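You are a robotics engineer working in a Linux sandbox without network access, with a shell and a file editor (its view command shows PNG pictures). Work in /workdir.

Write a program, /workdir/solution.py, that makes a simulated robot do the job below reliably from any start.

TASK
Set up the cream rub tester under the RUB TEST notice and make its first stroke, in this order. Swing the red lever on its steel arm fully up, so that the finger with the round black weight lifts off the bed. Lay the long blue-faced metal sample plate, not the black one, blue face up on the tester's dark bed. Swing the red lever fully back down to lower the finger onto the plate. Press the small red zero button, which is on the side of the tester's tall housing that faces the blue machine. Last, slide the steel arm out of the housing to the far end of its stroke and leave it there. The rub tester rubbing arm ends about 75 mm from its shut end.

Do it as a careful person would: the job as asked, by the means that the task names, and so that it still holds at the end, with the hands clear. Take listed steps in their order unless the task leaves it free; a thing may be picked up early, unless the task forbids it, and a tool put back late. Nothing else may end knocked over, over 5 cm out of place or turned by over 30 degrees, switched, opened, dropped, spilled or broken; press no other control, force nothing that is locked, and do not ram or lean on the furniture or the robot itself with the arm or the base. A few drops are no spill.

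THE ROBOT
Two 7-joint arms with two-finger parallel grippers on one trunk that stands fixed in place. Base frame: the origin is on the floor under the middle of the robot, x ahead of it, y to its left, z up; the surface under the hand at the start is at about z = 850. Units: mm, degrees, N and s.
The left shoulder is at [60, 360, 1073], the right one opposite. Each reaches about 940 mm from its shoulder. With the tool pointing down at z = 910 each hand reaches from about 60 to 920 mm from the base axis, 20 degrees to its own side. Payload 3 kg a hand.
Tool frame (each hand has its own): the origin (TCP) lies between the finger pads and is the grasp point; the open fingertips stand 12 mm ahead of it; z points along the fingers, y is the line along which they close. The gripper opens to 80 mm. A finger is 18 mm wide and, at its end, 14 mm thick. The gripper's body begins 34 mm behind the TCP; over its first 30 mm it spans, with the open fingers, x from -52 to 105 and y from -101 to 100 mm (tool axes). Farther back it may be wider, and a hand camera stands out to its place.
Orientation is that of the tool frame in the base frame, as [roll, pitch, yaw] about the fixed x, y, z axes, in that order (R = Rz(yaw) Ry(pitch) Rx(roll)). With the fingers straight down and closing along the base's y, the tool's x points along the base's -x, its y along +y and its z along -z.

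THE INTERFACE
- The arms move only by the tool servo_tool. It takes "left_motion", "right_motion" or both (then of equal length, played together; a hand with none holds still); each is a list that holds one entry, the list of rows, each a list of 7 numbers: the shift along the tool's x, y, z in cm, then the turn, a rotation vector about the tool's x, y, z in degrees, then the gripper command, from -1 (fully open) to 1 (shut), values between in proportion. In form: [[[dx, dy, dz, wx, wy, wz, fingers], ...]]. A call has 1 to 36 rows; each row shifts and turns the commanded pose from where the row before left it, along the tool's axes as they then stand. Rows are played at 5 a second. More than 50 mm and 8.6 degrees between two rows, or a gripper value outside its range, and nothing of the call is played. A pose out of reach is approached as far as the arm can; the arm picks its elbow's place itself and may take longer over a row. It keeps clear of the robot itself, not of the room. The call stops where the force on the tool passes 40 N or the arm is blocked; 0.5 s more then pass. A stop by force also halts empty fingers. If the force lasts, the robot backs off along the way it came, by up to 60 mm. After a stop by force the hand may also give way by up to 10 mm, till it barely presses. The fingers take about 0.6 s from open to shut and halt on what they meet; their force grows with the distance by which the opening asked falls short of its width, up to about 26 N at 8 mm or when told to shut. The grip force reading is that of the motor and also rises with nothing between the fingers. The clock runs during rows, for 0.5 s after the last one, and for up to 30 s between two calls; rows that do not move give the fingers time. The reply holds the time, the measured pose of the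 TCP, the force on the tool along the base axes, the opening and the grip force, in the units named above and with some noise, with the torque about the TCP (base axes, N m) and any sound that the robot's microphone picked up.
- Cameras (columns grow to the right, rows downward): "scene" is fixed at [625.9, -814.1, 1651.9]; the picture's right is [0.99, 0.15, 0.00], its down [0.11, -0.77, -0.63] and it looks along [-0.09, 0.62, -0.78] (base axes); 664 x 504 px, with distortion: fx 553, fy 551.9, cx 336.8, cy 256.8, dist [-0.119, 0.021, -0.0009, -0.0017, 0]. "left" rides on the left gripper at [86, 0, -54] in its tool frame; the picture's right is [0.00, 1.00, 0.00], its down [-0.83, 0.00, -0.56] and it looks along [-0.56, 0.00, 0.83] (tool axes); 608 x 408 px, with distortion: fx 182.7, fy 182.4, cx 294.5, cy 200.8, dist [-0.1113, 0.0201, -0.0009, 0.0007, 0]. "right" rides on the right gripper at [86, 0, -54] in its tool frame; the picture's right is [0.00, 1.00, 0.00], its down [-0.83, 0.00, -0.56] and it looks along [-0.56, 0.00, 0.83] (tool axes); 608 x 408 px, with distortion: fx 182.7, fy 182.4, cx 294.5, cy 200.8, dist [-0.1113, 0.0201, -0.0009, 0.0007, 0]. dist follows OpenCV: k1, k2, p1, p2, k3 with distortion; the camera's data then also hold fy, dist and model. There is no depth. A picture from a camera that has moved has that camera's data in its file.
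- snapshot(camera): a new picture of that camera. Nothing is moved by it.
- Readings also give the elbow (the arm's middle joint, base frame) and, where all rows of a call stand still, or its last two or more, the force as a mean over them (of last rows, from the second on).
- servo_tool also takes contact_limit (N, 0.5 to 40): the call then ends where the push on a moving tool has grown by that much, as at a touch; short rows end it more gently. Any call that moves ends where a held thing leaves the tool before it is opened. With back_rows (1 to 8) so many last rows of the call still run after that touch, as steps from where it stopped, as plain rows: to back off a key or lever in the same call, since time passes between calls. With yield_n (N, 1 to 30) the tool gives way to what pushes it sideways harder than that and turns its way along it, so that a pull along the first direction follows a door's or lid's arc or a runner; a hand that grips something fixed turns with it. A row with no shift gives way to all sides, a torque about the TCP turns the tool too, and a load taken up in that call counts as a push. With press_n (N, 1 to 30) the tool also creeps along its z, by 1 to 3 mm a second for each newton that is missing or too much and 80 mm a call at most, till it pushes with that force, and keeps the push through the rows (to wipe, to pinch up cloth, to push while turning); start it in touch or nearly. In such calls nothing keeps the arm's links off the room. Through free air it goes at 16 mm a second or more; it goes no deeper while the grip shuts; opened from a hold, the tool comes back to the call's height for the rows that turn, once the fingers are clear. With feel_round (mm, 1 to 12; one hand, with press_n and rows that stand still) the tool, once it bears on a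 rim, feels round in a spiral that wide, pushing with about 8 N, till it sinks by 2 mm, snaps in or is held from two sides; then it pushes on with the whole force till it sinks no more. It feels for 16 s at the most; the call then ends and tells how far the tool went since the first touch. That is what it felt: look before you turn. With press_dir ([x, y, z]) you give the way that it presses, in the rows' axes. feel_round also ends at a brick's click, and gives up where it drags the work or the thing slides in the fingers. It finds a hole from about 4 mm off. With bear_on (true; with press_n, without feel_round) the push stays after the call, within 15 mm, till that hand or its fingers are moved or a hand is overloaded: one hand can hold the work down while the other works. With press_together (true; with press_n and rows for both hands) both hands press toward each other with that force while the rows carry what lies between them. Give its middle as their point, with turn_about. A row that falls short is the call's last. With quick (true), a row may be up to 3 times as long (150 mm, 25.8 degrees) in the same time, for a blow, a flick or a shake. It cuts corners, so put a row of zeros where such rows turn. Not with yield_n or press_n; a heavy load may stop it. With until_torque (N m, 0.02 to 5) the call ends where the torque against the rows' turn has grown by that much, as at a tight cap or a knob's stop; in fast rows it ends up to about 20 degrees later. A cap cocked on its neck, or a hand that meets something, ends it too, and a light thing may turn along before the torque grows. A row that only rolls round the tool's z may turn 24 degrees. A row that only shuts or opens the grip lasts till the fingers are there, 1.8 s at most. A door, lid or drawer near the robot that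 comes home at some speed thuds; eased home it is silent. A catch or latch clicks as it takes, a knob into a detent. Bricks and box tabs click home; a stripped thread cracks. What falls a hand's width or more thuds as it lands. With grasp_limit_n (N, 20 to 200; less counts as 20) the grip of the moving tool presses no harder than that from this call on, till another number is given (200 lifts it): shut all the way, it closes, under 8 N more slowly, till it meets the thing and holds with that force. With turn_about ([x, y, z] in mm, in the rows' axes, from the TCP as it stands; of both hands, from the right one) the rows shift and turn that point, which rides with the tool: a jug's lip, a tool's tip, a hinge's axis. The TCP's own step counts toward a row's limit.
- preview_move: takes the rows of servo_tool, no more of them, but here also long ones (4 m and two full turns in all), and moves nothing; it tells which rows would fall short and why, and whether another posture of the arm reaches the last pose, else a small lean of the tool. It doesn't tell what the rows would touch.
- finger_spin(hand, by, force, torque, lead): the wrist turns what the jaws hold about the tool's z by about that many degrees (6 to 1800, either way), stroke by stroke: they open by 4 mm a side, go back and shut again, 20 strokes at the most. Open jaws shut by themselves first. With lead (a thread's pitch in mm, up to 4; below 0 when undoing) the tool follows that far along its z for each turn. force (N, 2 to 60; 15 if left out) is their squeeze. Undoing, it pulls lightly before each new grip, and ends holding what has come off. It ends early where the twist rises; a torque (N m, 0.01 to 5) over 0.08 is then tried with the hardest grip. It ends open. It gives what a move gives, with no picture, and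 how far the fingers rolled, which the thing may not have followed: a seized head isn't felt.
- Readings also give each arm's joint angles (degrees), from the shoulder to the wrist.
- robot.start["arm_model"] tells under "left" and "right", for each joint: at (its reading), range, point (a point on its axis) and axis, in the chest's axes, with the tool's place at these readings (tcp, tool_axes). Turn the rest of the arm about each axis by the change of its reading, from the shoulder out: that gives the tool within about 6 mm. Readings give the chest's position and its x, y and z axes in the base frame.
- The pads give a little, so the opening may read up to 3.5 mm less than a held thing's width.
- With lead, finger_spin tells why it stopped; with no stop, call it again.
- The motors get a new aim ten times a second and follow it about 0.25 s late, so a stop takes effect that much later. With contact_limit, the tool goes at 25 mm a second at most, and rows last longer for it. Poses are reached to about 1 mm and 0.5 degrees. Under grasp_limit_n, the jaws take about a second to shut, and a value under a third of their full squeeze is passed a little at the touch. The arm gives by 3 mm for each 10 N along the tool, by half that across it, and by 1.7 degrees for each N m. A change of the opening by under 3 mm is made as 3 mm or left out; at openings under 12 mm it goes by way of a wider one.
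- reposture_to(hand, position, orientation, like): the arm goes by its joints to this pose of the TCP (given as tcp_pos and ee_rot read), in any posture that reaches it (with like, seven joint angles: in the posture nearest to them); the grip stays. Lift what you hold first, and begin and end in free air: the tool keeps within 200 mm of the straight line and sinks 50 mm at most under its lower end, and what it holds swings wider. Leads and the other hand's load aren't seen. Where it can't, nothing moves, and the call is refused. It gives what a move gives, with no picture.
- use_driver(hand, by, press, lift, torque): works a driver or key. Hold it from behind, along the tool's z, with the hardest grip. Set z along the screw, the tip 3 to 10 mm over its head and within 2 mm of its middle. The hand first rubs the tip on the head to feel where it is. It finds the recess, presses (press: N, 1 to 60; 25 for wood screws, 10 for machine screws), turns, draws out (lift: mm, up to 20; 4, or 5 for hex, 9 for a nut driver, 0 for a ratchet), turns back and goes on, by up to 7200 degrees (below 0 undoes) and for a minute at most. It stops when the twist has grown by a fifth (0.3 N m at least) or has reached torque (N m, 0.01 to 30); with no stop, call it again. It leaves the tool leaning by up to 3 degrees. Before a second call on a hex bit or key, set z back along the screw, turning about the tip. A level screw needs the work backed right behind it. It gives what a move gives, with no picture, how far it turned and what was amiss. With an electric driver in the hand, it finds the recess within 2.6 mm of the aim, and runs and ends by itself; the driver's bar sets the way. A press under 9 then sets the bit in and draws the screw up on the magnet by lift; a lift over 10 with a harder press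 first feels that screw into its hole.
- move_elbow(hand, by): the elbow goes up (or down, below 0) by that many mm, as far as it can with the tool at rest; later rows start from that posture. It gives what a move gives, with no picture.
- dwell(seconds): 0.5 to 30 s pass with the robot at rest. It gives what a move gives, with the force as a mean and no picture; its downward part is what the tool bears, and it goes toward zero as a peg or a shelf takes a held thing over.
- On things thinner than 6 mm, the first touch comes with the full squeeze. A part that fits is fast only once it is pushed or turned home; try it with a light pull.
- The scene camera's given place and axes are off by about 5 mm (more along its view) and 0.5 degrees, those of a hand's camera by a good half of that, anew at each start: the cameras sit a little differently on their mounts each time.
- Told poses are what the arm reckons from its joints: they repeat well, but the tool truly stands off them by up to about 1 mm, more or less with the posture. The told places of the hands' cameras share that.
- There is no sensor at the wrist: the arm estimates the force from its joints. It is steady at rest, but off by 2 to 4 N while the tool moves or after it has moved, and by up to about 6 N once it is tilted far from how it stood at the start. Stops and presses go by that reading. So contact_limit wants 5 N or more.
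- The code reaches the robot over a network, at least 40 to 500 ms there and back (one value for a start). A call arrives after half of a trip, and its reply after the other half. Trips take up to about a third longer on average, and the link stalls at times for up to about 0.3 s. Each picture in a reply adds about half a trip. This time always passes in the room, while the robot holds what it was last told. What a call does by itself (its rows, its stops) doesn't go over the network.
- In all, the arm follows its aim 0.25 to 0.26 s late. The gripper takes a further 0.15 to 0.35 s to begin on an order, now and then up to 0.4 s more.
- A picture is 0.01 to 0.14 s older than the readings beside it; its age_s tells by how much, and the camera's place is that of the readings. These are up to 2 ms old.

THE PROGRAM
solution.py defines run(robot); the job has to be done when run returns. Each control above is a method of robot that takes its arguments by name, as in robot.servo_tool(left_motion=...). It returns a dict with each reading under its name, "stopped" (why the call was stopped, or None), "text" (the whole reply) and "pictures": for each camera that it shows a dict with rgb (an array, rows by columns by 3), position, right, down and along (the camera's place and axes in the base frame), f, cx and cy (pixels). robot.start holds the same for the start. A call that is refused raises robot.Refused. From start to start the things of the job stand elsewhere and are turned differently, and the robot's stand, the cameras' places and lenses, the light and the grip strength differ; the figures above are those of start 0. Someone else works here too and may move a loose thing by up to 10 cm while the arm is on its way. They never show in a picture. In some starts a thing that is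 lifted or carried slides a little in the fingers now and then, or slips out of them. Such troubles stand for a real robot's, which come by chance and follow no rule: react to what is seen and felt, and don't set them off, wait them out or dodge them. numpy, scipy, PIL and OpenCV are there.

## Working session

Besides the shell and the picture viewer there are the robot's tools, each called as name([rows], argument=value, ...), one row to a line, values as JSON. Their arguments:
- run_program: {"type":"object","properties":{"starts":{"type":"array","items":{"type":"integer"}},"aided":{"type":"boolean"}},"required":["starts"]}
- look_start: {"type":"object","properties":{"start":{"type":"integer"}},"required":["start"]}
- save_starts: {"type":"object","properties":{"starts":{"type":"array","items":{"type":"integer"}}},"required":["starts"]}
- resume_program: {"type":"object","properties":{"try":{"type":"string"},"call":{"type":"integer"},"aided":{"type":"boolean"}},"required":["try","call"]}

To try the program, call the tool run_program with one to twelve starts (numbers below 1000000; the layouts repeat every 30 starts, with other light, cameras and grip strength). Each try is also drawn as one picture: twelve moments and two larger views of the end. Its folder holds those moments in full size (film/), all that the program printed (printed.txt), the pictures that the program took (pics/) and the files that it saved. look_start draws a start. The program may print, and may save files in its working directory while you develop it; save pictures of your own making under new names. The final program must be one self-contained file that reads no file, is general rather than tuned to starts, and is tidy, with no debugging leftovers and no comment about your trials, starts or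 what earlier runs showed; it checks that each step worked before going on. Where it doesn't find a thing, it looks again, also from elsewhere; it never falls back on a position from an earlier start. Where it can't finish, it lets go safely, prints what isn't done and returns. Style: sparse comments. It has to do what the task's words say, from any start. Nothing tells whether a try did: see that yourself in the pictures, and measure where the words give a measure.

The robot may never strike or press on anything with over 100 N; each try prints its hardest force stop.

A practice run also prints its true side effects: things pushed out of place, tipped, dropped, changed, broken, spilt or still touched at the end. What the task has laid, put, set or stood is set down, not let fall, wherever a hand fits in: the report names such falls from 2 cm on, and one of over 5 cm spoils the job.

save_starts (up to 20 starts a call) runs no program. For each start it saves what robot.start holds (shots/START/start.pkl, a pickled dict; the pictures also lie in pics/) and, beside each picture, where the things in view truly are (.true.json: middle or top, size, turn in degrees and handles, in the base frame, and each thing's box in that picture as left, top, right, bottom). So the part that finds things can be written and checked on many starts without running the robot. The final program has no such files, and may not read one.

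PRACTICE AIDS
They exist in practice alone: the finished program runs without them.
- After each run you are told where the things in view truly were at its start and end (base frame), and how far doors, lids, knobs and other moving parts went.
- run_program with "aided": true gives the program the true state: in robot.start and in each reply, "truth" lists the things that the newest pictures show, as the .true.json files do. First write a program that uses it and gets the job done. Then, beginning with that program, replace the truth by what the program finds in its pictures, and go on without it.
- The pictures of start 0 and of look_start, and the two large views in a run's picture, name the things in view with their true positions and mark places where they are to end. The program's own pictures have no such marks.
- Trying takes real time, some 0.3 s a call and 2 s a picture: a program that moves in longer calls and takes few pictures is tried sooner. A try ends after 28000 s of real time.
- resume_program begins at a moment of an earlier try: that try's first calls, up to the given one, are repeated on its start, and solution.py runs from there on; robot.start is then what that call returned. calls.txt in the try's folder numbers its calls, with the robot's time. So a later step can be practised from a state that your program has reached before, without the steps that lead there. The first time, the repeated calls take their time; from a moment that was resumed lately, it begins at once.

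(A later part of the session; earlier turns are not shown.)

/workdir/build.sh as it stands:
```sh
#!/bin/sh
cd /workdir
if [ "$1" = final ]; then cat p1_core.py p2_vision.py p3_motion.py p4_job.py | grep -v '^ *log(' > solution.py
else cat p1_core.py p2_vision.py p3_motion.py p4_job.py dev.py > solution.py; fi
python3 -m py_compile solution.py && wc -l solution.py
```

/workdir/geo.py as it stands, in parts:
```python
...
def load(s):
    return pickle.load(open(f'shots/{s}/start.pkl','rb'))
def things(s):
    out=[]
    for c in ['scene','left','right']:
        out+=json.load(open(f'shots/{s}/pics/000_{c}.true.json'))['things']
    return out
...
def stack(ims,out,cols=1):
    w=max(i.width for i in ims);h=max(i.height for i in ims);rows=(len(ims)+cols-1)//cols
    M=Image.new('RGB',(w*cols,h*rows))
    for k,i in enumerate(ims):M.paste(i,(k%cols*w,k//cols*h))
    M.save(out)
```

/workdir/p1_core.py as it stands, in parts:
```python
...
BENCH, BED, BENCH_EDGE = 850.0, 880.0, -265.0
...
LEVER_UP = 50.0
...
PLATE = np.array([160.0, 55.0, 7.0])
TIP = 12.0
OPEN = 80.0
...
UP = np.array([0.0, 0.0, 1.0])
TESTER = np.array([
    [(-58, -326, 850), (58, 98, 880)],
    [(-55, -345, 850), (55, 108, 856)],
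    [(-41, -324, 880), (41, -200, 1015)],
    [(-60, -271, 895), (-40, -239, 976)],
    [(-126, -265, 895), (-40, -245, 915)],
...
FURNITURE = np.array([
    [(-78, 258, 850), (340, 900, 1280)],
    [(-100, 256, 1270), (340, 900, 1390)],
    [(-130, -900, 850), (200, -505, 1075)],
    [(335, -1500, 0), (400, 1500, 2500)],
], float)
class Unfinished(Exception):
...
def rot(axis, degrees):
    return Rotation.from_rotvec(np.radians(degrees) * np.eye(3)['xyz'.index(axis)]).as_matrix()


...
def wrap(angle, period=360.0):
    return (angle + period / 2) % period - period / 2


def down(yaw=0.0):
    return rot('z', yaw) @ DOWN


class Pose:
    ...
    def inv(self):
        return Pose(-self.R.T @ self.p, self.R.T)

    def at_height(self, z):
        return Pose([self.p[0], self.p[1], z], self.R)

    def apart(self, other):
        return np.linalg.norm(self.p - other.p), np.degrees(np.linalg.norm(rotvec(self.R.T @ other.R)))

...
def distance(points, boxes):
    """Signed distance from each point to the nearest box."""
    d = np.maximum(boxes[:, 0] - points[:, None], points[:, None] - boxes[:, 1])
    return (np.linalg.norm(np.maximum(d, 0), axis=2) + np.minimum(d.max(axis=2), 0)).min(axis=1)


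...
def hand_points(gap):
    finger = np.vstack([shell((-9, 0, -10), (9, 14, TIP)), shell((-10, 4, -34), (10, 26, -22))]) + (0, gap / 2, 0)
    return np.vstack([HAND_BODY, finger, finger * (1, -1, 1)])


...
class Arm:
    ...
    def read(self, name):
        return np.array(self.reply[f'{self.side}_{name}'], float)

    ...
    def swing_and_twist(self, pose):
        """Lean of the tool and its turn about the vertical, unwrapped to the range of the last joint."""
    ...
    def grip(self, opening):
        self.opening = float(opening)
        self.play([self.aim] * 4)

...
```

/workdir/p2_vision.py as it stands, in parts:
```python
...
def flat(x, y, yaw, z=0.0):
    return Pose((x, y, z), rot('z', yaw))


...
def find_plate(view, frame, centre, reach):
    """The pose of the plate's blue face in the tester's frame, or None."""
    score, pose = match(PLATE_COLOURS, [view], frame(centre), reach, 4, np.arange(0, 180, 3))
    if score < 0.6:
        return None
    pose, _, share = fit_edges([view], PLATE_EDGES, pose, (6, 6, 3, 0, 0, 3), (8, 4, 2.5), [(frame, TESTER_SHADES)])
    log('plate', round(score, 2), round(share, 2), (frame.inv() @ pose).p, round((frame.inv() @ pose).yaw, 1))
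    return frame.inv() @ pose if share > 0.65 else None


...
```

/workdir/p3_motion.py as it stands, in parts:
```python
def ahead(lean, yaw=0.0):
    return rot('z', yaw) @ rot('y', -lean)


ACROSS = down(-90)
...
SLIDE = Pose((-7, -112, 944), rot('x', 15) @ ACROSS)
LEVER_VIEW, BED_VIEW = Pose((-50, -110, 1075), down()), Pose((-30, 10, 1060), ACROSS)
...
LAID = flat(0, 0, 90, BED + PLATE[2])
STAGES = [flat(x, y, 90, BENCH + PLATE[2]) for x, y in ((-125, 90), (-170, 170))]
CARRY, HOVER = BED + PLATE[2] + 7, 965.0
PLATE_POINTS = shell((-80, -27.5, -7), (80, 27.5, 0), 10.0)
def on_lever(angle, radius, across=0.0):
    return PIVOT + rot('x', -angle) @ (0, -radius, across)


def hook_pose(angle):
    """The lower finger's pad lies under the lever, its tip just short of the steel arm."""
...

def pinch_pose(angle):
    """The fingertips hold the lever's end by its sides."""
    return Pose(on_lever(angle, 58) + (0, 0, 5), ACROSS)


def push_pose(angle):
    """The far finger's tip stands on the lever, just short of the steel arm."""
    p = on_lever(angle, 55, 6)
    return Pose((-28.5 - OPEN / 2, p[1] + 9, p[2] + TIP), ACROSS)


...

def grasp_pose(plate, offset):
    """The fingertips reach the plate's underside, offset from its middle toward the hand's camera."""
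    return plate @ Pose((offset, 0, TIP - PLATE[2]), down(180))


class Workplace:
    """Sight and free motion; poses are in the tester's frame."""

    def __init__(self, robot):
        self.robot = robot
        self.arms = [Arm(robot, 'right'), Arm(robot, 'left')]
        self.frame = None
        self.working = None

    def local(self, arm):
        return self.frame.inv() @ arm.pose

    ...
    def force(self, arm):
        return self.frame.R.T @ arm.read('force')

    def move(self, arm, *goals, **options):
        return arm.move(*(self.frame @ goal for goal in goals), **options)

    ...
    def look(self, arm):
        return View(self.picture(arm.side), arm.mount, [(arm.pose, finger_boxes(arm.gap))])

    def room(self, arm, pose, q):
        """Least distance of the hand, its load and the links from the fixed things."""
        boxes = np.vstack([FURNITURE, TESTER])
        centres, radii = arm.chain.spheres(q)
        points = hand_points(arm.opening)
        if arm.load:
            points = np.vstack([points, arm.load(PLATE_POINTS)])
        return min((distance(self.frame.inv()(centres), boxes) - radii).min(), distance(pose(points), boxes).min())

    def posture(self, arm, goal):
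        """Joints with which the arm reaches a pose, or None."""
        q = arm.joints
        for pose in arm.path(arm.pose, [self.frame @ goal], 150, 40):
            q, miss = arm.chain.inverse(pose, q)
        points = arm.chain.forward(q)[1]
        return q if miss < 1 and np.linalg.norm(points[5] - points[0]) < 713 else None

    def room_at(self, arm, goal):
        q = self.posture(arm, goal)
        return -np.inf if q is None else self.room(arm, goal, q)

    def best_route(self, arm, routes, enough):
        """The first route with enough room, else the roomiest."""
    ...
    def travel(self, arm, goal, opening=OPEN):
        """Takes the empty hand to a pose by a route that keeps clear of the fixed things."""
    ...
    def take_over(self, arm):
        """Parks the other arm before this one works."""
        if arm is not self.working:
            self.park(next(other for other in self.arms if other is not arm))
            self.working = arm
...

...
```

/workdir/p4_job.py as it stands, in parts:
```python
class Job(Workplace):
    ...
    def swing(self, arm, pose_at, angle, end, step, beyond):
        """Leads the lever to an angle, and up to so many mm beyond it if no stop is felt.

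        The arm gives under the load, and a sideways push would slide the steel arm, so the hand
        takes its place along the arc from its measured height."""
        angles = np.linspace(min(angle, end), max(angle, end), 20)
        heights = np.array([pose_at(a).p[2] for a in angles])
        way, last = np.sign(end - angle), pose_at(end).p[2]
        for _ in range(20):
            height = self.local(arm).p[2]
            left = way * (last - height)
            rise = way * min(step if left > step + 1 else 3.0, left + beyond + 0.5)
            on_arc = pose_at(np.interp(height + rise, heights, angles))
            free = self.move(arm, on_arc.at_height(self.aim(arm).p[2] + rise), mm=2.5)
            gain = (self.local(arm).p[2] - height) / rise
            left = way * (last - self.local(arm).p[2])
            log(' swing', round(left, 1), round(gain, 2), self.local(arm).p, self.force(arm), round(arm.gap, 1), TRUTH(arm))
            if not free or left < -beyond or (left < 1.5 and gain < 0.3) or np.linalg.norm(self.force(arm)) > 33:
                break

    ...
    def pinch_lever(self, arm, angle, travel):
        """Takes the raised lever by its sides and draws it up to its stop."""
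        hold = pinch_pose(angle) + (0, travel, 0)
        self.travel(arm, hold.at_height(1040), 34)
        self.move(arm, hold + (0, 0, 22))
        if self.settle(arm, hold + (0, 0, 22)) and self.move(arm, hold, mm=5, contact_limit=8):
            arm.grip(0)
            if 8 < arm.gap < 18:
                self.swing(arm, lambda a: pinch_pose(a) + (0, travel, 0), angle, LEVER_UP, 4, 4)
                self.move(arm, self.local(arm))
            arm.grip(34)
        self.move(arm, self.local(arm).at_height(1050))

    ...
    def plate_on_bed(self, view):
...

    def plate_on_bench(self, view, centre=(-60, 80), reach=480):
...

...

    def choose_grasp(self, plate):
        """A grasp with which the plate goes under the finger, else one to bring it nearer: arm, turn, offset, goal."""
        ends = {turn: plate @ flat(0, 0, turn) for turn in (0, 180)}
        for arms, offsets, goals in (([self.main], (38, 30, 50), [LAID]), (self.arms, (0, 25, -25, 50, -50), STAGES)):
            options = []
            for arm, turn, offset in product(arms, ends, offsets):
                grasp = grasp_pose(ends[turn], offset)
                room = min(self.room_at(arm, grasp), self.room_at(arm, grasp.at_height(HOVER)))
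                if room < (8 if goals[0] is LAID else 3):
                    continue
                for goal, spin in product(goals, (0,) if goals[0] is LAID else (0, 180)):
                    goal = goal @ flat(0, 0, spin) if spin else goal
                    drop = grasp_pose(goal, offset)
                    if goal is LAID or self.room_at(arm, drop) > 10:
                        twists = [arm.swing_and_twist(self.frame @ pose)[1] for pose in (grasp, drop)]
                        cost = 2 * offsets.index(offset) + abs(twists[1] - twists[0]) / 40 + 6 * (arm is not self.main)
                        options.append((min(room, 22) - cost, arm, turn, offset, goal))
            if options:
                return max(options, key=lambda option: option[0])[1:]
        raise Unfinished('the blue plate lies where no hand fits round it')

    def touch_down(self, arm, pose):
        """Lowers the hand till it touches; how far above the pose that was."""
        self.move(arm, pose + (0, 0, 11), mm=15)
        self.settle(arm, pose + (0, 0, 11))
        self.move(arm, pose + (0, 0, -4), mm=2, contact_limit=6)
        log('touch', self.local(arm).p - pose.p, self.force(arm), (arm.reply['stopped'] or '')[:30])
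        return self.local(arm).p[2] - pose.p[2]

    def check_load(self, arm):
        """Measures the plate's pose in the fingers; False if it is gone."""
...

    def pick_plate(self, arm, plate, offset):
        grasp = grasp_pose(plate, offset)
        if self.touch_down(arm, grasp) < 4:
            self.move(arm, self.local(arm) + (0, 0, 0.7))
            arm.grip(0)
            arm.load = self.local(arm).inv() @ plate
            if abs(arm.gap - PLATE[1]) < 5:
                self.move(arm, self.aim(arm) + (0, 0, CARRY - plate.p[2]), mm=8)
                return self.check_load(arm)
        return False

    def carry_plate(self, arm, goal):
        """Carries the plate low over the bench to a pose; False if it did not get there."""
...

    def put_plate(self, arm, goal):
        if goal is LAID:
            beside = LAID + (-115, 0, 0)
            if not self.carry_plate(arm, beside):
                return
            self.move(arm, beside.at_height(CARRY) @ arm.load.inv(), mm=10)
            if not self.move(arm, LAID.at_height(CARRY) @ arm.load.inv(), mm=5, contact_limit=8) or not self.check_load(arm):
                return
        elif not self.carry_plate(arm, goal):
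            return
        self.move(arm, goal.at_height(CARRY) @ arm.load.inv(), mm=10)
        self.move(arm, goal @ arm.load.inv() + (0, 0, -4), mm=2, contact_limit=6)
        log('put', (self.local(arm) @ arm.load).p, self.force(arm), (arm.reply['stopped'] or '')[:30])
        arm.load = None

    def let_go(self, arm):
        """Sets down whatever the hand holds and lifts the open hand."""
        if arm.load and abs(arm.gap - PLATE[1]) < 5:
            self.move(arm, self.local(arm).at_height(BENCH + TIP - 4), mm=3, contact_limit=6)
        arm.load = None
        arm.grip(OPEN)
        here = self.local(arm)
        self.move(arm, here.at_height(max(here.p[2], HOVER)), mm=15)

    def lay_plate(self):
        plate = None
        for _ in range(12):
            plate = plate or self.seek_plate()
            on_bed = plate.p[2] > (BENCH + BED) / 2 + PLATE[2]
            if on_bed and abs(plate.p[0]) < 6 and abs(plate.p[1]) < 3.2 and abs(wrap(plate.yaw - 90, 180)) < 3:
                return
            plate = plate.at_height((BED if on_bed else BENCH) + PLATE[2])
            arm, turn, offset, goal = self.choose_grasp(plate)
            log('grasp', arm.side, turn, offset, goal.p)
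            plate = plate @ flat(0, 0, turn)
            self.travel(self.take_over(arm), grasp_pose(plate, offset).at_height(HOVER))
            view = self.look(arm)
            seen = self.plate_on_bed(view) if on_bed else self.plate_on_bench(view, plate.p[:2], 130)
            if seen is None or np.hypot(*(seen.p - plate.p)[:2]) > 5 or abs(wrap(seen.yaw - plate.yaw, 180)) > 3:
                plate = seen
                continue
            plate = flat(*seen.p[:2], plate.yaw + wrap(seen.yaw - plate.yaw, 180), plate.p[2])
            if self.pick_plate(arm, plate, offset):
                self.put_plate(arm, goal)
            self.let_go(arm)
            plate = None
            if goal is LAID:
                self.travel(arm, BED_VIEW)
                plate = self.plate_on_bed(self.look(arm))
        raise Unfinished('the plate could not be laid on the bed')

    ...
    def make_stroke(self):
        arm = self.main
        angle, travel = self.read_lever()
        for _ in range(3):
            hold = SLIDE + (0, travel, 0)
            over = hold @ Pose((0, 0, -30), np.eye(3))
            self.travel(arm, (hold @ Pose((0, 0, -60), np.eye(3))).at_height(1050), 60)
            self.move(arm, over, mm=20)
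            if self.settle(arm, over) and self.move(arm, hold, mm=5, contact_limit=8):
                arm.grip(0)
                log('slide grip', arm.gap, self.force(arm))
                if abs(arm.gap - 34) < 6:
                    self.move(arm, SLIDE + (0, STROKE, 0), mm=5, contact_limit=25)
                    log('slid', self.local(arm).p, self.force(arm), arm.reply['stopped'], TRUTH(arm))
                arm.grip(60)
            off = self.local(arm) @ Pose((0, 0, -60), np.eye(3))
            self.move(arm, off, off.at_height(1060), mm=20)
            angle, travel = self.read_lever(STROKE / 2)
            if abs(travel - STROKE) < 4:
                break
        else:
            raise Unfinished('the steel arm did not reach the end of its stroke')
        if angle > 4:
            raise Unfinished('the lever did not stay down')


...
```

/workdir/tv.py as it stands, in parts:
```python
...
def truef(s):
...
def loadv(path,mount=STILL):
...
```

```bash
cd /workdir
python3 - <<'E'
s=open('p3_motion.py').read()
a=s.index("def pinch_pose");b=s.index("def push_pose")
s=s[:a]+'''def pinch_pose(angle):
    """The fingertips hold the lever's end by its sides; near the top they turn with it, which eases the pull."""
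    lean = np.interp(angle, (24, 38, LEVER_UP), (0, 8, -7))
    return Pose(on_lever(angle, 60), rot('x', lean) @ ACROSS).back(5)


'''+s[b:]
a=s.index("def grasp_pose");b=s.index("class Workplace")
s=s[:a]+'''def grasp_pose(plate, offset, lean=0.0):
    """The fingertips reach the plate's underside, offset from its middle toward the hand's camera."""
    height = TIP * np.cos(np.radians(lean)) + 9 * np.sin(np.radians(lean)) - PLATE[2]
    return plate @ Pose((offset, 0, height), ahead(lean) @ down(180))


'''+s[b:]
s=s.replace("STAGES = [flat(x, y, 90, BENCH + PLATE[2]) for x, y in ((-125, 90), (-170, 170))]","STAGES = [flat(x, y, yaw + turn, BENCH + PLATE[2]) for x, y, yaw in ((-135, 90, 90), (-165, 110, 0)) for turn in (0, 180)]")
s=s.replace("CARRY, HOVER = BED + PLATE[2] + 7, 965.0","CARRY, HOVER, GRASP_GAP = BED + PLATE[2] + 7, 965.0, 72.0")
s=s.replace("points = hand_points(arm.opening)","points = hand_points(arm.gap if arm.load else GRASP_GAP)")
open('p3_motion.py','w').write(s)
s=open('p1_core.py').read()
s=s.replace("    def apart(self","    def back(self, mm):\n        return self + self.R[:, 2] * -mm\n\n    def apart(self")
open('p1_core.py','w').write(s)
s=open('p2_vision.py').read()
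s=s.replace("if score < 0.6:","if score < 0.7:").replace("if share > 0.65 else None","if share > 0.75 else None")
open('p2_vision.py','w').write(s)
s=open('p4_job.py').read()
s=s.replace("""                self.swing(arm, lambda a: pinch_pose(a) + (0, travel, 0), angle, LEVER_UP, 4, 4)
""","""                shift = (self.local(arm).p[0] - hold.p[0], travel, 0)
                self.swing(arm, lambda a: pinch_pose(a) + shift, angle, LEVER_UP, 4, 9)
""")
s=s.replace("np.linalg.norm(self.force(arm)) > 33","np.linalg.norm(self.force(arm)) > 34")
s=s.replace("over = hold @ Pose((0, 0, -30), np.eye(3))","over = hold.back(30)").replace("(hold @ Pose((0, 0, -60), np.eye(3)))","hold.back(60)").replace("self.local(arm) @ Pose((0, 0, -60), np.eye(3))","self.local(arm).back(60)")
a=s.index("    def choose_grasp");b=s.index("    def touch_down")
s=s[:a]+'''    def choose_grasp(self, plate):
        """A grasp that can put the plate under the finger, else one to bring it into the open: arm, turn, hold, goal."""
        direct = [self.main], [(38, 0), (30, 0), (50, 0)], [LAID], 9
        staged = self.arms, [(0, 0), (25, 0), (-25, 0), (55, 0), (-55, 0), (-25, 25), (-55, 25), (-55, 40)], STAGES, 3
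        for arms, holds, goals, needed in (direct, staged):
            options = []
            for arm, turn, hold in product(arms, (0, 180), holds):
                grasp = grasp_pose(plate @ flat(0, 0, turn), *hold)
                lowest = grasp + (0, 0, 12 if plate.p[2] > BED else 0)
                room = min(self.room_at(arm, lowest), self.room_at(arm, grasp.at_height(HOVER)))
                for goal in goals if room > needed else ():
                    end = grasp_pose(goal, *hold)
                    if goal is LAID or self.room_at(arm, end) > 15:
                        twists = [arm.swing_and_twist(self.frame @ pose)[1] for pose in (grasp, end)]
                        cost = 1.5 * holds.index(hold) + abs(twists[1] - twists[0]) / 40 + 6 * (arm is not self.main)
                        options.append((min(room, 22) - cost, arm, turn, hold, goal))
            if options:
                return max(options, key=lambda option: option[0])[1:]
        raise Unfinished('the blue plate lies where no hand fits round it')

'''+s[b:]
s=s.replace("def pick_plate(self, arm, plate, offset):\n        grasp = grasp_pose(plate, offset)","def pick_plate(self, arm, plate, hold):\n        grasp = grasp_pose(plate, *hold)")
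s=s.replace("arm, turn, offset, goal = self.choose_grasp(plate)","arm, turn, hold, goal = self.choose_grasp(plate)").replace("arm.side, turn, offset, goal.p","arm.side, turn, hold, goal.p")
s=s.replace("grasp_pose(plate, offset).at_height(HOVER))","grasp_pose(plate, *hold).at_height(HOVER), GRASP_GAP)").replace("self.pick_plate(arm, plate, offset)","self.pick_plate(arm, plate, hold)")
s=s.replace("abs(plate.p[1]) < 3.2","abs(plate.p[1]) < 4.2")
s=s.replace("        arm.grip(OPEN)\n","        arm.grip(max(GRASP_GAP, arm.opening))\n")
open('p4_job.py','w').write(s)
E
cat > t6.py <<'E'
from tv import *
exec(open('p3_motion.py').read());exec(open('p4_job.py').read())
def log(*a):pass
class R:pass
rng=np.random.default_rng(1);N=int(sys.argv[1]);cnt={}
for s in range(30):
    r=R();r.start=geo.load(s);j=Job(r);j.frame=F=truef(s)
    j.main=[a for a in j.arms if all(j.posture(a,g) is not None for g in (grasp_pose(LAID,38),hook_pose(0),SLIDE))][0]
    pl=max([t for t in geo.things(s) if t['name']=='rub sample plate'],key=lambda t:F.inv()(t['centre'])[1])
    P0=F.inv()@flat(*pl['centre'][:2],pl['yaw'],857)
    for k in range(N):
        P=P0
        while k:
            P=P0+rot('z',rng.uniform(0,360))@(rng.uniform(40,100),0,0)
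            pts=P(PLATE_POINTS)
            if distance(pts,np.vstack([TESTER,FURNITURE])).min()>8 and P.p[0]>-245 and pts[:,1].max()<440:break
        try:
            arm,turn,hold,goal=j.choose_grasp(P);g=grasp_pose(P@flat(0,0,turn),*hold);room=round(j.room_at(arm,g))
            key='direct' if goal is LAID else 'staged '+arm.side+(' lean' if hold[1] else '')
            if k==0 and (goal is not LAID or room<15):print(s,arm.side,turn,hold,goal.p,goal.yaw,'room',room)
        except Unfinished as e:key='none';print(s,k,'NONE',P.p[:2].round(),round(P.yaw),'gap',distance(P(PLATE_POINTS),np.vstack([TESTER,FURNITURE])).min().round())
        cnt[key]=cnt.get(key,0)+1
print(cnt)
E
./build.sh; python3 t6.py 10
```

```text
972 solution.py
1 4 NONE [-97.  52.] 88 gap 10.0
2 right 0 (-55, 40) [-165.  110.  857.] 0.0 room 30
5 right 0 (25, 0) [-135.   90.  857.] -90.00000000000001 room 6
5 1 NONE [-137.  327.] -94 gap 26.0
5 4 NONE [-140.  355.] -94 gap 29.0
5 5 NONE [-122.  355.] -94 gap 11.0
9 right 180 (-55, 0) [-135.   90.  857.] 89.99999999999999 room 18
19 1 NONE [-170.  310.] 96 gap 58.0
19 2 NONE [-144.  337.] 96 gap 31.0
19 3 NONE [-125.  296.] 96 gap 15.0
19 6 NONE [-128.  306.] 96 gap 18.0
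19 7 NONE [-136.  337.] 96 gap 22.0
19 9 NONE [-164.  326.] 96 gap 51.0
22 right 0 (50, 0) [  0.   0. 887.] 89.99999999999999 room 10
22 3 NONE [  2. 167.] -164 gap 14.0
22 5 NONE [ 46. 175.] -164 gap 18.0
27 6 NONE [-173.  349.] 95 gap 61.0
27 9 NONE [-164.  346.] 95 gap 52.0
29 right 0 (-55, 40) [-165.  110.  857.] 0.0 room 5
29 1 NONE [-41. 202.] -22 gap 11.0
29 6 NONE [-17. 176.] -22 gap 12.0
{'direct': 261, 'none': 16, 'staged right lean': 15, 'staged right': 8}
```

```bash
cd /workdir && cp p4_job.py old_p4_staged.py && cp p3_motion.py old_p3_staged.py && python3 - <<'E'
s=open('p3_motion.py').read()
a=s.index("def grasp_pose");b=s.index("class Workplace")
s=s[:a]+'''def grasp_pose(plate, offset):
    """The fingertips reach the plate's underside, offset from its middle toward the hand's camera."""
    return plate @ Pose((offset, 0, TIP - PLATE[2]), down(180))


'''+s[b:]
a=s.index("STAGES =");b=s.index("CARRY,")
s=s[:a]+"OPEN_SPOT = np.array([-165.0, 110.0])\n"+s[b:]
open('p3_motion.py','w').write(s)
s=open('p4_job.py').read()
a=s.index("    def choose_grasp");b=s.index("    def touch_down")
s=s[:a]+'''    def choose_grasp(self, plate):
        """The roomiest grasp with which the plate can go under the finger, or None."""
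        arm, options = self.main, []
        for turn, (rank, offset) in product((0, 180), enumerate((38, 30, 50))):
            grasp = grasp_pose(plate @ flat(0, 0, turn), offset)
            lowest = grasp + (0, 0, 12 if plate.p[2] > BED else 0)
            room = min(self.room_at(arm, lowest), self.room_at(arm, grasp.at_height(HOVER)))
            if room > 9:
                options.append((min(room, 22) - 1.5 * rank - self.twist(arm, grasp, grasp_pose(LAID, offset)) / 40, grasp))
        return max(options, key=lambda option: option[0])[1] if options else None

    def choose_drag(self, plate):
        """The arm and the pose in which its shut fingertips stand on the plate's middle."""
        options = []
        for arm, yaw in product(self.arms, range(0, 360, 15)):
            press = Pose(plate.p + TIP * UP, down(yaw))
            room = min(self.room_at(arm, pose) for pose in (press, press.at_height(HOVER)))
            if room > 3:
                options.append((min(room, 30) - 8 * (arm is not self.main) - abs(wrap(yaw)) / 40, arm, press))
        if not options:
            raise Unfinished('no hand gets at the blue plate')
        return max(options, key=lambda option: option[0])[1:]

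    def drag_plate(self, arm, plate, press):
        """Draws the plate over the bench into the open."""
        arm.grip(0)
        if self.touch_down(arm, press) > -4:
            start = self.local(arm) + (0, 0, -3)
            arm.load = start.inv() @ plate
            ends = [start + (*(share * (OPEN_SPOT - plate.p[:2])), 0) for share in (1, 0.6, 0.3)]
            end = next((end for end in ends if self.posture(arm, end) is not None), ends[-1])
            routes = [[end]] + [[Pose((x, *start.p[1:]), start.R), end] for x in (end.p[0], -200)]
            route = self.best_route(arm, routes + [[start + (0, y, 0), end + (0, y, 0)] for y in (-15, 15)], 8)[0]
            self.move(arm, start, *route, mm=10)
            log('dragged', self.local(arm).p, self.force(arm), arm.reply['stopped'])
        arm.load = None
        self.move(arm, self.local(arm).at_height(HOVER), mm=15)
        arm.grip(OPEN)

'''+s[b:]
s=s.replace("def pick_plate(self, arm, plate, hold):\n        grasp = grasp_pose(plate, *hold)\n","def pick_plate(self, arm, plate, grasp):\n")
s=s.replace("            arm.load = self.local(arm).inv() @ plate\n","            arm.load = self.local(arm).inv() @ Pose(plate.p, grasp.R @ down(180).T)\n")
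a=s.index("    def put_plate");b=s.index("    def let_go")
s=s[:a]+'''    def put_plate(self, arm):
        """Slips the plate in from the side, under the raised finger, and lowers it between the stops."""
        beside = LAID + (-115, 0, 0)
        if not self.carry_plate(arm, beside):
            return
        self.move(arm, beside.at_height(CARRY) @ arm.load.inv(), mm=10)
        if self.move(arm, LAID.at_height(CARRY) @ arm.load.inv(), mm=5, contact_limit=8) and self.check_load(arm):
            self.move(arm, LAID.at_height(CARRY) @ arm.load.inv(), mm=10)
            self.move(arm, LAID @ arm.load.inv() + (0, 0, -4), mm=2, contact_limit=6)
            log('put', (self.local(arm) @ arm.load).p, self.force(arm), (arm.reply['stopped'] or '')[:30])
            arm.load = None

'''+s[b:]
a=s.index("            arm, turn, hold, goal = self.choose_grasp");b=s.index("        raise Unfinished('the plate could not be laid")
s=s[:a]+'''            grasp = self.choose_grasp(plate)
            arm, pose = (self.main, grasp) if grasp else self.choose_drag(plate)
            log('grasp' if grasp else 'drag', arm.side, pose.p, round(pose.yaw))
            self.travel(self.take_over(arm), pose.at_height(HOVER), GRASP_GAP)
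            view = self.look(arm)
            seen = self.plate_on_bed(view) if on_bed else self.plate_on_bench(view, plate.p[:2], 130)
            if seen is None or np.hypot(*(seen.p - plate.p)[:2]) > 6 or abs(wrap(seen.yaw - plate.yaw, 180)) > 3:
                plate = seen
                continue
            seen = flat(*seen.p[:2], plate.yaw + wrap(seen.yaw - plate.yaw, 180), plate.p[2])
            pose, plate = seen @ plate.inv() @ pose, None
            if not grasp:
                self.drag_plate(arm, seen, pose)
                continue
            if self.pick_plate(arm, seen, pose):
                self.put_plate(arm)
            self.let_go(arm)
            self.travel(arm, BED_VIEW)
            plate = self.plate_on_bed(self.look(arm))
'''+s[b:]
open('p4_job.py','w').write(s)
s=open('p3_motion.py').read()
s=s.replace("    def room_at(self","    def twist(self, arm, *poses):\n        return np.ptp([arm.swing_and_twist(self.frame @ pose)[1] for pose in poses])\n\n    def room_at(self")
open('p3_motion.py','w').write(s)
E
cat > lg.sh <<'E'
#!/bin/sh
# lg.sh start [grep pattern]
d=$(ls -d /workdir/runs/*start$1 | tail -1)
sed 's/np.float64//g; s/array//g; s/, /,/g; s/  */ /g; s/(\[/[/g; s/\])/]/g' $d/log.txt | grep -E "${2:-.}" | cut -c1-${3:-170}
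E
chmod +x lg.sh; ./build.sh
```

```text
991 solution.py
```

run_program(starts=[29], aided=true)

```text
start 29: the program ran to its end; ended at 189 s after 109 calls; force stops 0; side effects: none; picture: runs/011_start29/film.png
truly, at the start (base frame, mm): rub tester lift lever middle [577.0, -488.0, 936.0], turned to -0.0 degrees (shut 0.0, open 50.0); rub sample plate middle [530.0, -192.0, 853.0], turned -22.0 degrees; rub tester bed top [595.0, -360.0, 880.0], turned -90.0 degrees; rub tester zero button middle [595.0, -678.0, 970.0], slid to -0.0 (shut 0.0, open 4.0); rub tester rubbing arm middle [595.0, -535.0, 935.0], slid to 0.0 (shut 0.0, open 85.0); rub tester weighted finger middle [595.0, -420.0, 966.0], slid to -0.0 (shut 0.0, open 20.0); rub tester crank middle [520.0, -615.0, 923.0], turned to 0.0 degrees (shut 0.0, open 360.0); rub sample plate middle [405.0, -500.0, 853.0], turned -90.0 degrees; shade card middle [395.0, 140.0, 852.0], turned -90.0 degrees; shade booth light selector middle [484.0, 280.0, 1325.0], turned to 0.0 degrees (shut 0.0, open 120.0)
truly, at the end (base frame, mm): rub tester lift lever middle [577.0, -412.0, 936.0], turned to -0.0 degrees (shut 0.0, open 50.0); rub sample plate middle [596.0, -362.0, 883.0], turned -90.0 degrees; rub tester bed top [595.0, -360.0, 880.0], turned -90.0 degrees; rub tester zero button middle [595.0, -678.0, 970.0], slid to -0.0 (shut 0.0, open 4.0); rub tester rubbing arm middle [595.0, -458.0, 935.0], slid to 76.9 (shut 0.0, open 85.0); shade booth light selector middle [484.0, 280.0, 1325.0], turned to 0.0 degrees (shut 0.0, open 120.0); rub tester weighted finger middle [595.0, -343.0, 972.0], slid to 6.6 (shut 0.0, open 20.0); rub sample plate middle [405.0,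 -500.0, 853.0], turned -90.0 degrees; foam sample middle [405.0, 640.0, 858.0], turned -90.0 degrees; rub tester crank middle [520.0, -615.0, 923.0], turned to 0.0 degrees (shut 0.0, open 360.0); shade booth read button middle [487.0, 160.0, 1335.0], slid to -0.0 (shut 0.0, open 4.0); thickness gauge lift lever middle [615.0, 731.0, 1000.0], turned to -0.0 degrees (shut 0.0, open 45.0); foam sample middle [405.0, 750.0, 856.0], turned -90.0 degrees; shade card middle [395.0, 280.0, 852.0], turned -90.0 degrees
truly, parts that move: rub tester lift lever turns from 0 (shut) to 50 (open) degrees: -0 at the start, -0 to 47.5 on the way, -0 at the end; rub tester zero button slides from 0 (shut) to 4 (open) mm: -0 at the start, -0 to 4 on the way, -0 at the end; rub tester rubbing arm slides from 0 (shut) to 85 (open) mm: 0 at the start, 0 to 76.9 on the way, 76.9 at the end; rub tester weighted finger slides from 0 (shut) to 20 (open) mm: -0 at the start, -0 to 19 on the way, 6.6 at the end; rub tester crank turns from 0 (shut) to 360 (open) degrees: 0 at the start, 0 to 0 on the way, 0 at the end; shade booth light selector turns from 0 (shut) to 120 (open) degrees: 0 at the start, 0 to 0 on the way, 0 at the end; thickness gauge lift lever turns from 0 (shut) to 45 (open) degrees: -0 at the start, -0 to -0 on the way, -0 at the end; hinge cycler power switch turns from 0 (shut) to 90 (open) degrees: 0 at the start, 0 to 0 on the way, 0 at the end
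Done.
```

```bash
cd /workdir && ./lg.sh 29 '^[^r]|room -?[0-9]$'
```

```text
== find the tester 0.0 0.0
tester 2.57 [ 594. -361. 0.] 0.0
look 1 8 [ -29.8 10.2 1060.4] [-0.0,([-64.,169.,853.],(-22.0),0),0.0,([-189.,-139., 853.],(-90.0),0),-0.0]
look 2 13 [ -40.3 -139.5 1090.5] [-0.0,([-64.,169.,853.],(-22.0),0),0.0,([-189.,-139., 853.],(-90.0),0),-0.0]
look 3 16 [ -49.8 -110.1 1074.7] [-0.0,([-64.,169.,853.],(-22.0),0),0.0,([-189.,-139., 853.],(-90.0),0),-0.0]
survey 0.95 [ 595.3 -360.3 0. ] -0.1996873813095472 [-1. -0.6 -3.4] [-0.1 0.1 0.1]
== swing the lever up 15.8 4.9
look 4 17 [ -50. -109.3 1074.9] [-0.0,([-65.9,168.1,853. ],(-21.8),0),0.0,([-189.8,-140.3, 853. ],(-89.8),0),-0.0]
lever 0.94 [0.5 0.2 1.5]
 swing 25.4 0.7 [ 0.1 -136.9 950.9] [-0.9 -2.6 -4.3] 70.6 [('lever',0.0),('button',-0.0),('arm',-0.0),('lever',-0.0)]
 swing 21.3 0.59 [ -0.3 -137.5 955. ] [ -4.1 -2.4 -13.8] 71.4 [('lever',2.4),('button',-0.0),('arm',-0.0),('lever',-0.0)]
 swing 15.0 0.9 [ -0.5 -137.7 961.3] [ -4.2 -3.9 -14.4] 71.4 [('lever',8.3),('button',-0.0),('arm',-0.0),('lever',-0.0)]
 swing 7.3 1.1 [ -1.2 -137. 969. ] [ -2.5 -4.2 -13.6] 71.4 [('lever',15.4),('button',-0.0),('arm',0.3),('lever',-0.0)]
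 swing 4.9 0.8 [ -1.1 -135.9 971.4] [ -5.5 -3.8 -13.5] 71.6 [('lever',17.9),('button',-0.0),('arm',0.5),('lever',-0.0)]
 swing 1.7 1.07 [ -1. -135.6 974.6] [ -4.7 -4.7 -14.4] 71.6 [('lever',21.0),('button',-0.0),('arm',0.3),('lever',-0.0)]
 swing 0.5 0.56 [ -1.3 -135.4 975.8] [ -5.5 -3.6 -15.5] 71.8 [('lever',22.3),('button',-0.0),('arm',0.4),('lever',-0.0)]
 swing 0.1 0.42 [ -1.5 -135.3 976.2] [ -4.8 -3.7 -16.7] 71.8 [('lever',22.4),('button',-0.0),('arm',0.4),('lever',-0.0)]
 swing -0.2 0.54 [ -1.3 -135.7 976.5] [ -5.6 -2.9 -17.6] 72.0 [('lever',22.5),('button',-0.0),('arm',-0.0),('lever',-0.0)]
look 5 43 [ -50.1 -109.8 1075.2] [22.5,([-65.9,168.1,853. ],(-21.8),0),0.0,([-189.8,-140.3, 853. ],(-89.8),0),-0.0]
lever 0.94 [23. -0.5 0.8]
 swing 20.7 0.1 [ -16.9 -151.9 966.2] [ 2. -5.4 -1.4] 12.4 [('lever',22.8),('button',-0.0),('arm',1.0),('lever',-0.0)]
 swing 19.9 0.2 [ -17.1 -151.1 967. ] [ 3.4 -4.8 -8.3] 12.4 [('lever',23.4),('button',-0.0),('arm',1.4),('lever',-0.0)]
 swing 18.9 0.25 [ -17.2 -150.5 968. ] [ 9.5 -4.2 -14.2] 12.4 [('lever',24.4),('button',-0.0),('arm',2.0),('lever',-0.0)]
 swing 17.7 0.3 [ -17. -148.8 969.2] [ 8.8 -2.1 -20.2] 12.4 [('lever',25.3),('button',-0.0),('arm',3.2),('lever',-0.0)]
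 swing 14.7 0.75 [ -17.1 -147.7 972.2] [ 11.1 -0.9 -22.2] 12.4 [('lever',28.3),('button',-0.0),('arm',2.9),('lever',-0.0)]
 swing 10.6 1.02 [ -17.1 -145.4 976.3] [ 10.4 -0.5 -22.1] 12.4 [('lever',32.2),('button',-0.0),('arm',3.0),('lever',-0.0)]
 swing 7.1 0.88 [ -17.3 -143. 979.8] [ 7.9 0.3 -21.9] 12.4 [('lever',36.2),('button',-0.0),('arm',2.8),('lever',-0.0)]
 swing 2.3 1.2 [ -17.1 -139.6 984.6] [ 10.4 -0.3 -22.1] 12.4 [('lever',42.0),('button',-0.0),('arm',1.7),('lever',-0.0)]
 swing -1.4 1.23 [ -17.2 -135.7 988.3] [ 8.4 -2.4 -19.9] 12.4 [('lever',47.3),('button',-0.0),('arm',0.9),('lever',-0.0)]
 swing -1.6 0.07 [ -17.2 -134.6 988.5] [ 10. -2.4 -25.9] 12.4 [('lever',47.5),('button',-0.0),('arm',1.5),('lever',-0.0)]
look 6 69 [ -49.9 -109.6 1075. ] [47.5,([-65.9,168.1,853. ],(-21.8),0),2.0,([-189.8,-140.3, 853. ],(-89.8),0),-0.0]
lever 0.92 [48.2 1.5 0.5]
== lay the blue plate on the bed 68.8 4.9
look 7 69 [ -49.9 -109.6 1075. ] [47.5,([-65.9,168.1,853. ],(-21.8),0),2.0,([-189.8,-140.3, 853. ],(-89.8),0),-0.0]
plate 0.94 1.0 [-64.6 171.4 852.8] 158.4
drag right [-64.6 171.4 869. ] -90
look 8 74 [-63.8 171.9 965.9] [47.5,([-65.9,168.1,853. ],(-21.8),0),2.0,([-189.8,-140.3, 853. ],(-89.8),0),-0.0]
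plate 0.94 1.0 [-65.3 169.5 853. ] 158.1
settle 1.8 0.2 [ -1. 11. 20. 137. -7. 32. -64.] None
touch [-0.3 -0. 1.1] [ 0.5 -2.9 2.3] stopped in row 8 (right hand):
route right [-165. 110. 867.] 2 room 6
dragged [-164.2 110.9 869.9] [-0.6 2.8 8.3] None
look 9 90 [-163.5 110.4 965.1] [47.4,([-164.7, 108.8, 853. ],(-23.8),0),2.0,([-189.8,-140.3, 853. ],(-89.8),0),-0.0]
plate 0.95 1.0 [-164.1 110.3 853.4] 156.3
grasp right [-198.9 125.6 862. ] 156
look 10 94 [-198.5 124.7 964.7] [47.3,([-164.7, 108.8, 853. ],(-23.8),0),2.0,([-189.8,-140.3, 853. ],(-89.8),0),-0.0]
plate 0.96 1.0 [-162. 108.1 853.9] 156.4
touch [ 0.2 -0.5 0.8] [-2.6 -2.6 2.6] stopped in row 8 (right hand):
look 11 103 [-197.4 122.8 900.8] [47.3,([-164.7, 108.8, 890. ],(-23.8),0),2.0,([-189.8,-140.3, 853. ],(-89.8),0),-0.0]
load 1.0 [-32.8 0. 3.7] [ 0.4 -0.1 0.3] 54.4
look 12 106 [-115.2 33.1 898.6] [47.2,([-115.3, -3.1, 888. ],(-89.8),1),2.0,([-189.8,-140.3, 853. ],(-89.8),0),-0.0]
load 1.0 [-33.3 0.1 3.7] [-0. 0.1 -0. ] 54.4
look 13 113 [ 0.2 33.9 898.9] [47.2,([ -0.3, -1.7,888. ],(-89.8),1),2.0,([-189.8,-140.3, 853. ],(-89.8),0),-0.0]
load 1.0 [-33.4 0.1 3.2] [-0.1 0.1 0.1] 54.4
put [ 0.9 0.8 890.9] [ 0.1 -0.9 0.3] stopped in row 5 (right hand):
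look 14 120 [ -30.3 9.7 1059.8] [47.1,([ 0.7, -1.7,883. ],(-89.8),0),2.0,([-189.8,-140.3, 853. ],(-89.8),0),-0.0]
plate 0.8 1.0 [ 0.5 -3. 888.9] 90.6
== swing the lever down 120.4 4.9
look 15 124 [ -50.6 -110.5 1074.8] [47.1,([ 0.7, -1.7,883. ],(-89.8),0),2.0,([-189.8,-140.3, 853. ],(-89.8),0),-0.0]
lever 0.93 [48.5 1. 1. ]
 swing 39.9 0.97 [ -69.1 -121.6 993.9] [ 1.7 -1.8 2. ] 80.0 [('lever',47.1),('button',-0.0),('arm',1.2),('lever',-0.0)]
 swing 37.4 0.36 [ -69.2 -125.1 991.4] [-5.6 7.9 13.6] 79.4 [('lever',46.2),('button',-0.0),('arm',-0.0),('lever',-0.0)]
 swing 32.9 0.64 [ -69.2 -129.4 986.9] [-6.1 2.6 19.1] 79.4 [('lever',39.9),('button',-0.0),('arm',-0.0),('lever',-0.0)]
 swing 26.2 0.96 [ -69. -134.6 980.2] [-7.3 1.4 18.8] 79.2 [('lever',31.1),('button',-0.0),('arm',-0.0),('lever',-0.0)]
 swing 18.8 1.06 [ -69. -139.1 972.8] [-5.7 -1.7 18.2] 79.4 [('lever',22.2),('button',-0.0),('arm',-0.0),('lever',-0.0)]
 swing 10.8 1.14 [ -69. -142.4 964.8] [-4.2 -0.5 17.6] 79.6 [('lever',13.4),('button',-0.0),('arm',0.0),('lever',-0.0)]
 swing 3.8 1.0 [ -68.9 -144.4 957.8] [-5.7 -1.3 17.7] 79.4 [('lever',5.7),('button',-0.0),('arm',-0.0),('lever',-0.0)]
 swing 1.3 0.83 [ -68.7 -144.9 955.3] [-6.8 -1.7 18.5] 79.4 [('lever',3.1),('button',-0.0),('arm',0.0),('lever',-0.0)]
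 swing -1.3 0.87 [ -68.8 -145. 952.7] [-8. -1.2 20.7] 79.2 [('lever',-0.0),('button',-0.0),('arm',0.0),('lever',-0.0)]
 swing -1.8 0.17 [ -68.5 -145.1 952.2] [-10.5 -0. 24.1] 79.0 [('lever',-0.0),('button',-0.0),('arm',-0.0),('lever',-0.0)]
look 16 147 [ -50.2 -110.4 1074.9] [-0.0,([ 0.7, -1.7,883. ],(-89.8),0),-0.0,([-189.8,-140.3, 853. ],(-89.8),0),-0.0]
lever 0.94 [ 0.5 -0.2 1.5]
== press the zero button 147.0 4.9
 press 2.0 [-1.5 0.7 -0.4] [ 0.5 -4.8 1.6] None [('lever',-0.0),('button',0.4),('arm',-0.0),('lever',-0.0)]
 press 4.5 [-1.3 2.7 -0.5] [ 2.1 -6.1 1.5] None [('lever',-0.0),('button',2.2),('arm',-0.0),('lever',-0.0)]
 press 7.0 [-1.5 4.8 -0.4] [ 1.8 -8. 0.5] click [('lever',-0.0),('button',4.0),('arm',-0.0),('lever',-0.0)]
== slide the steel arm out 159.8 4.9
look 17 166 [ -50.3 -109.7 1075.3] [-0.0,([ 0.7, -1.7,883. ],(-89.8),0),-0.0,([-189.8,-140.3, 853. ],(-89.8),0),-0.0]
lever 0.95 [ 0.5 -0.2 1.5]
slide grip 33.8 [ 2.6 0.4 -1.5]
slid [ -6.8 -35.2 943.8] [ 3.4 -3.4 0.4] None [('lever',0.0),('button',-0.0),('arm',76.9),('lever',-0.0)]
look 18 187 [ -50.9 -71.7 1074.7] [-0.0,([ 0.7, -1.7,883. ],(-89.8),0),76.9,([-189.8,-140.3, 853. ],(-89.8),0),-0.0]
lever 0.95 [ 0.5 76. 1. ]
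```

```bash
cd /workdir
cat > t7.py <<'E'
from tv import *
from PIL import Image
ims=[]
for f in ('011_start29/look10','011_start29/look11','011_start29/look13','011_start29/look14'):
    v,F=loadv(f'runs/{f}.pkl');ims.append(Image.fromarray(v.rgb).resize((912,612),Image.BICUBIC))
geo.stack(ims,'/tmp/a.png',2)
E
python3 t7.py
```

```text
(no output)
```

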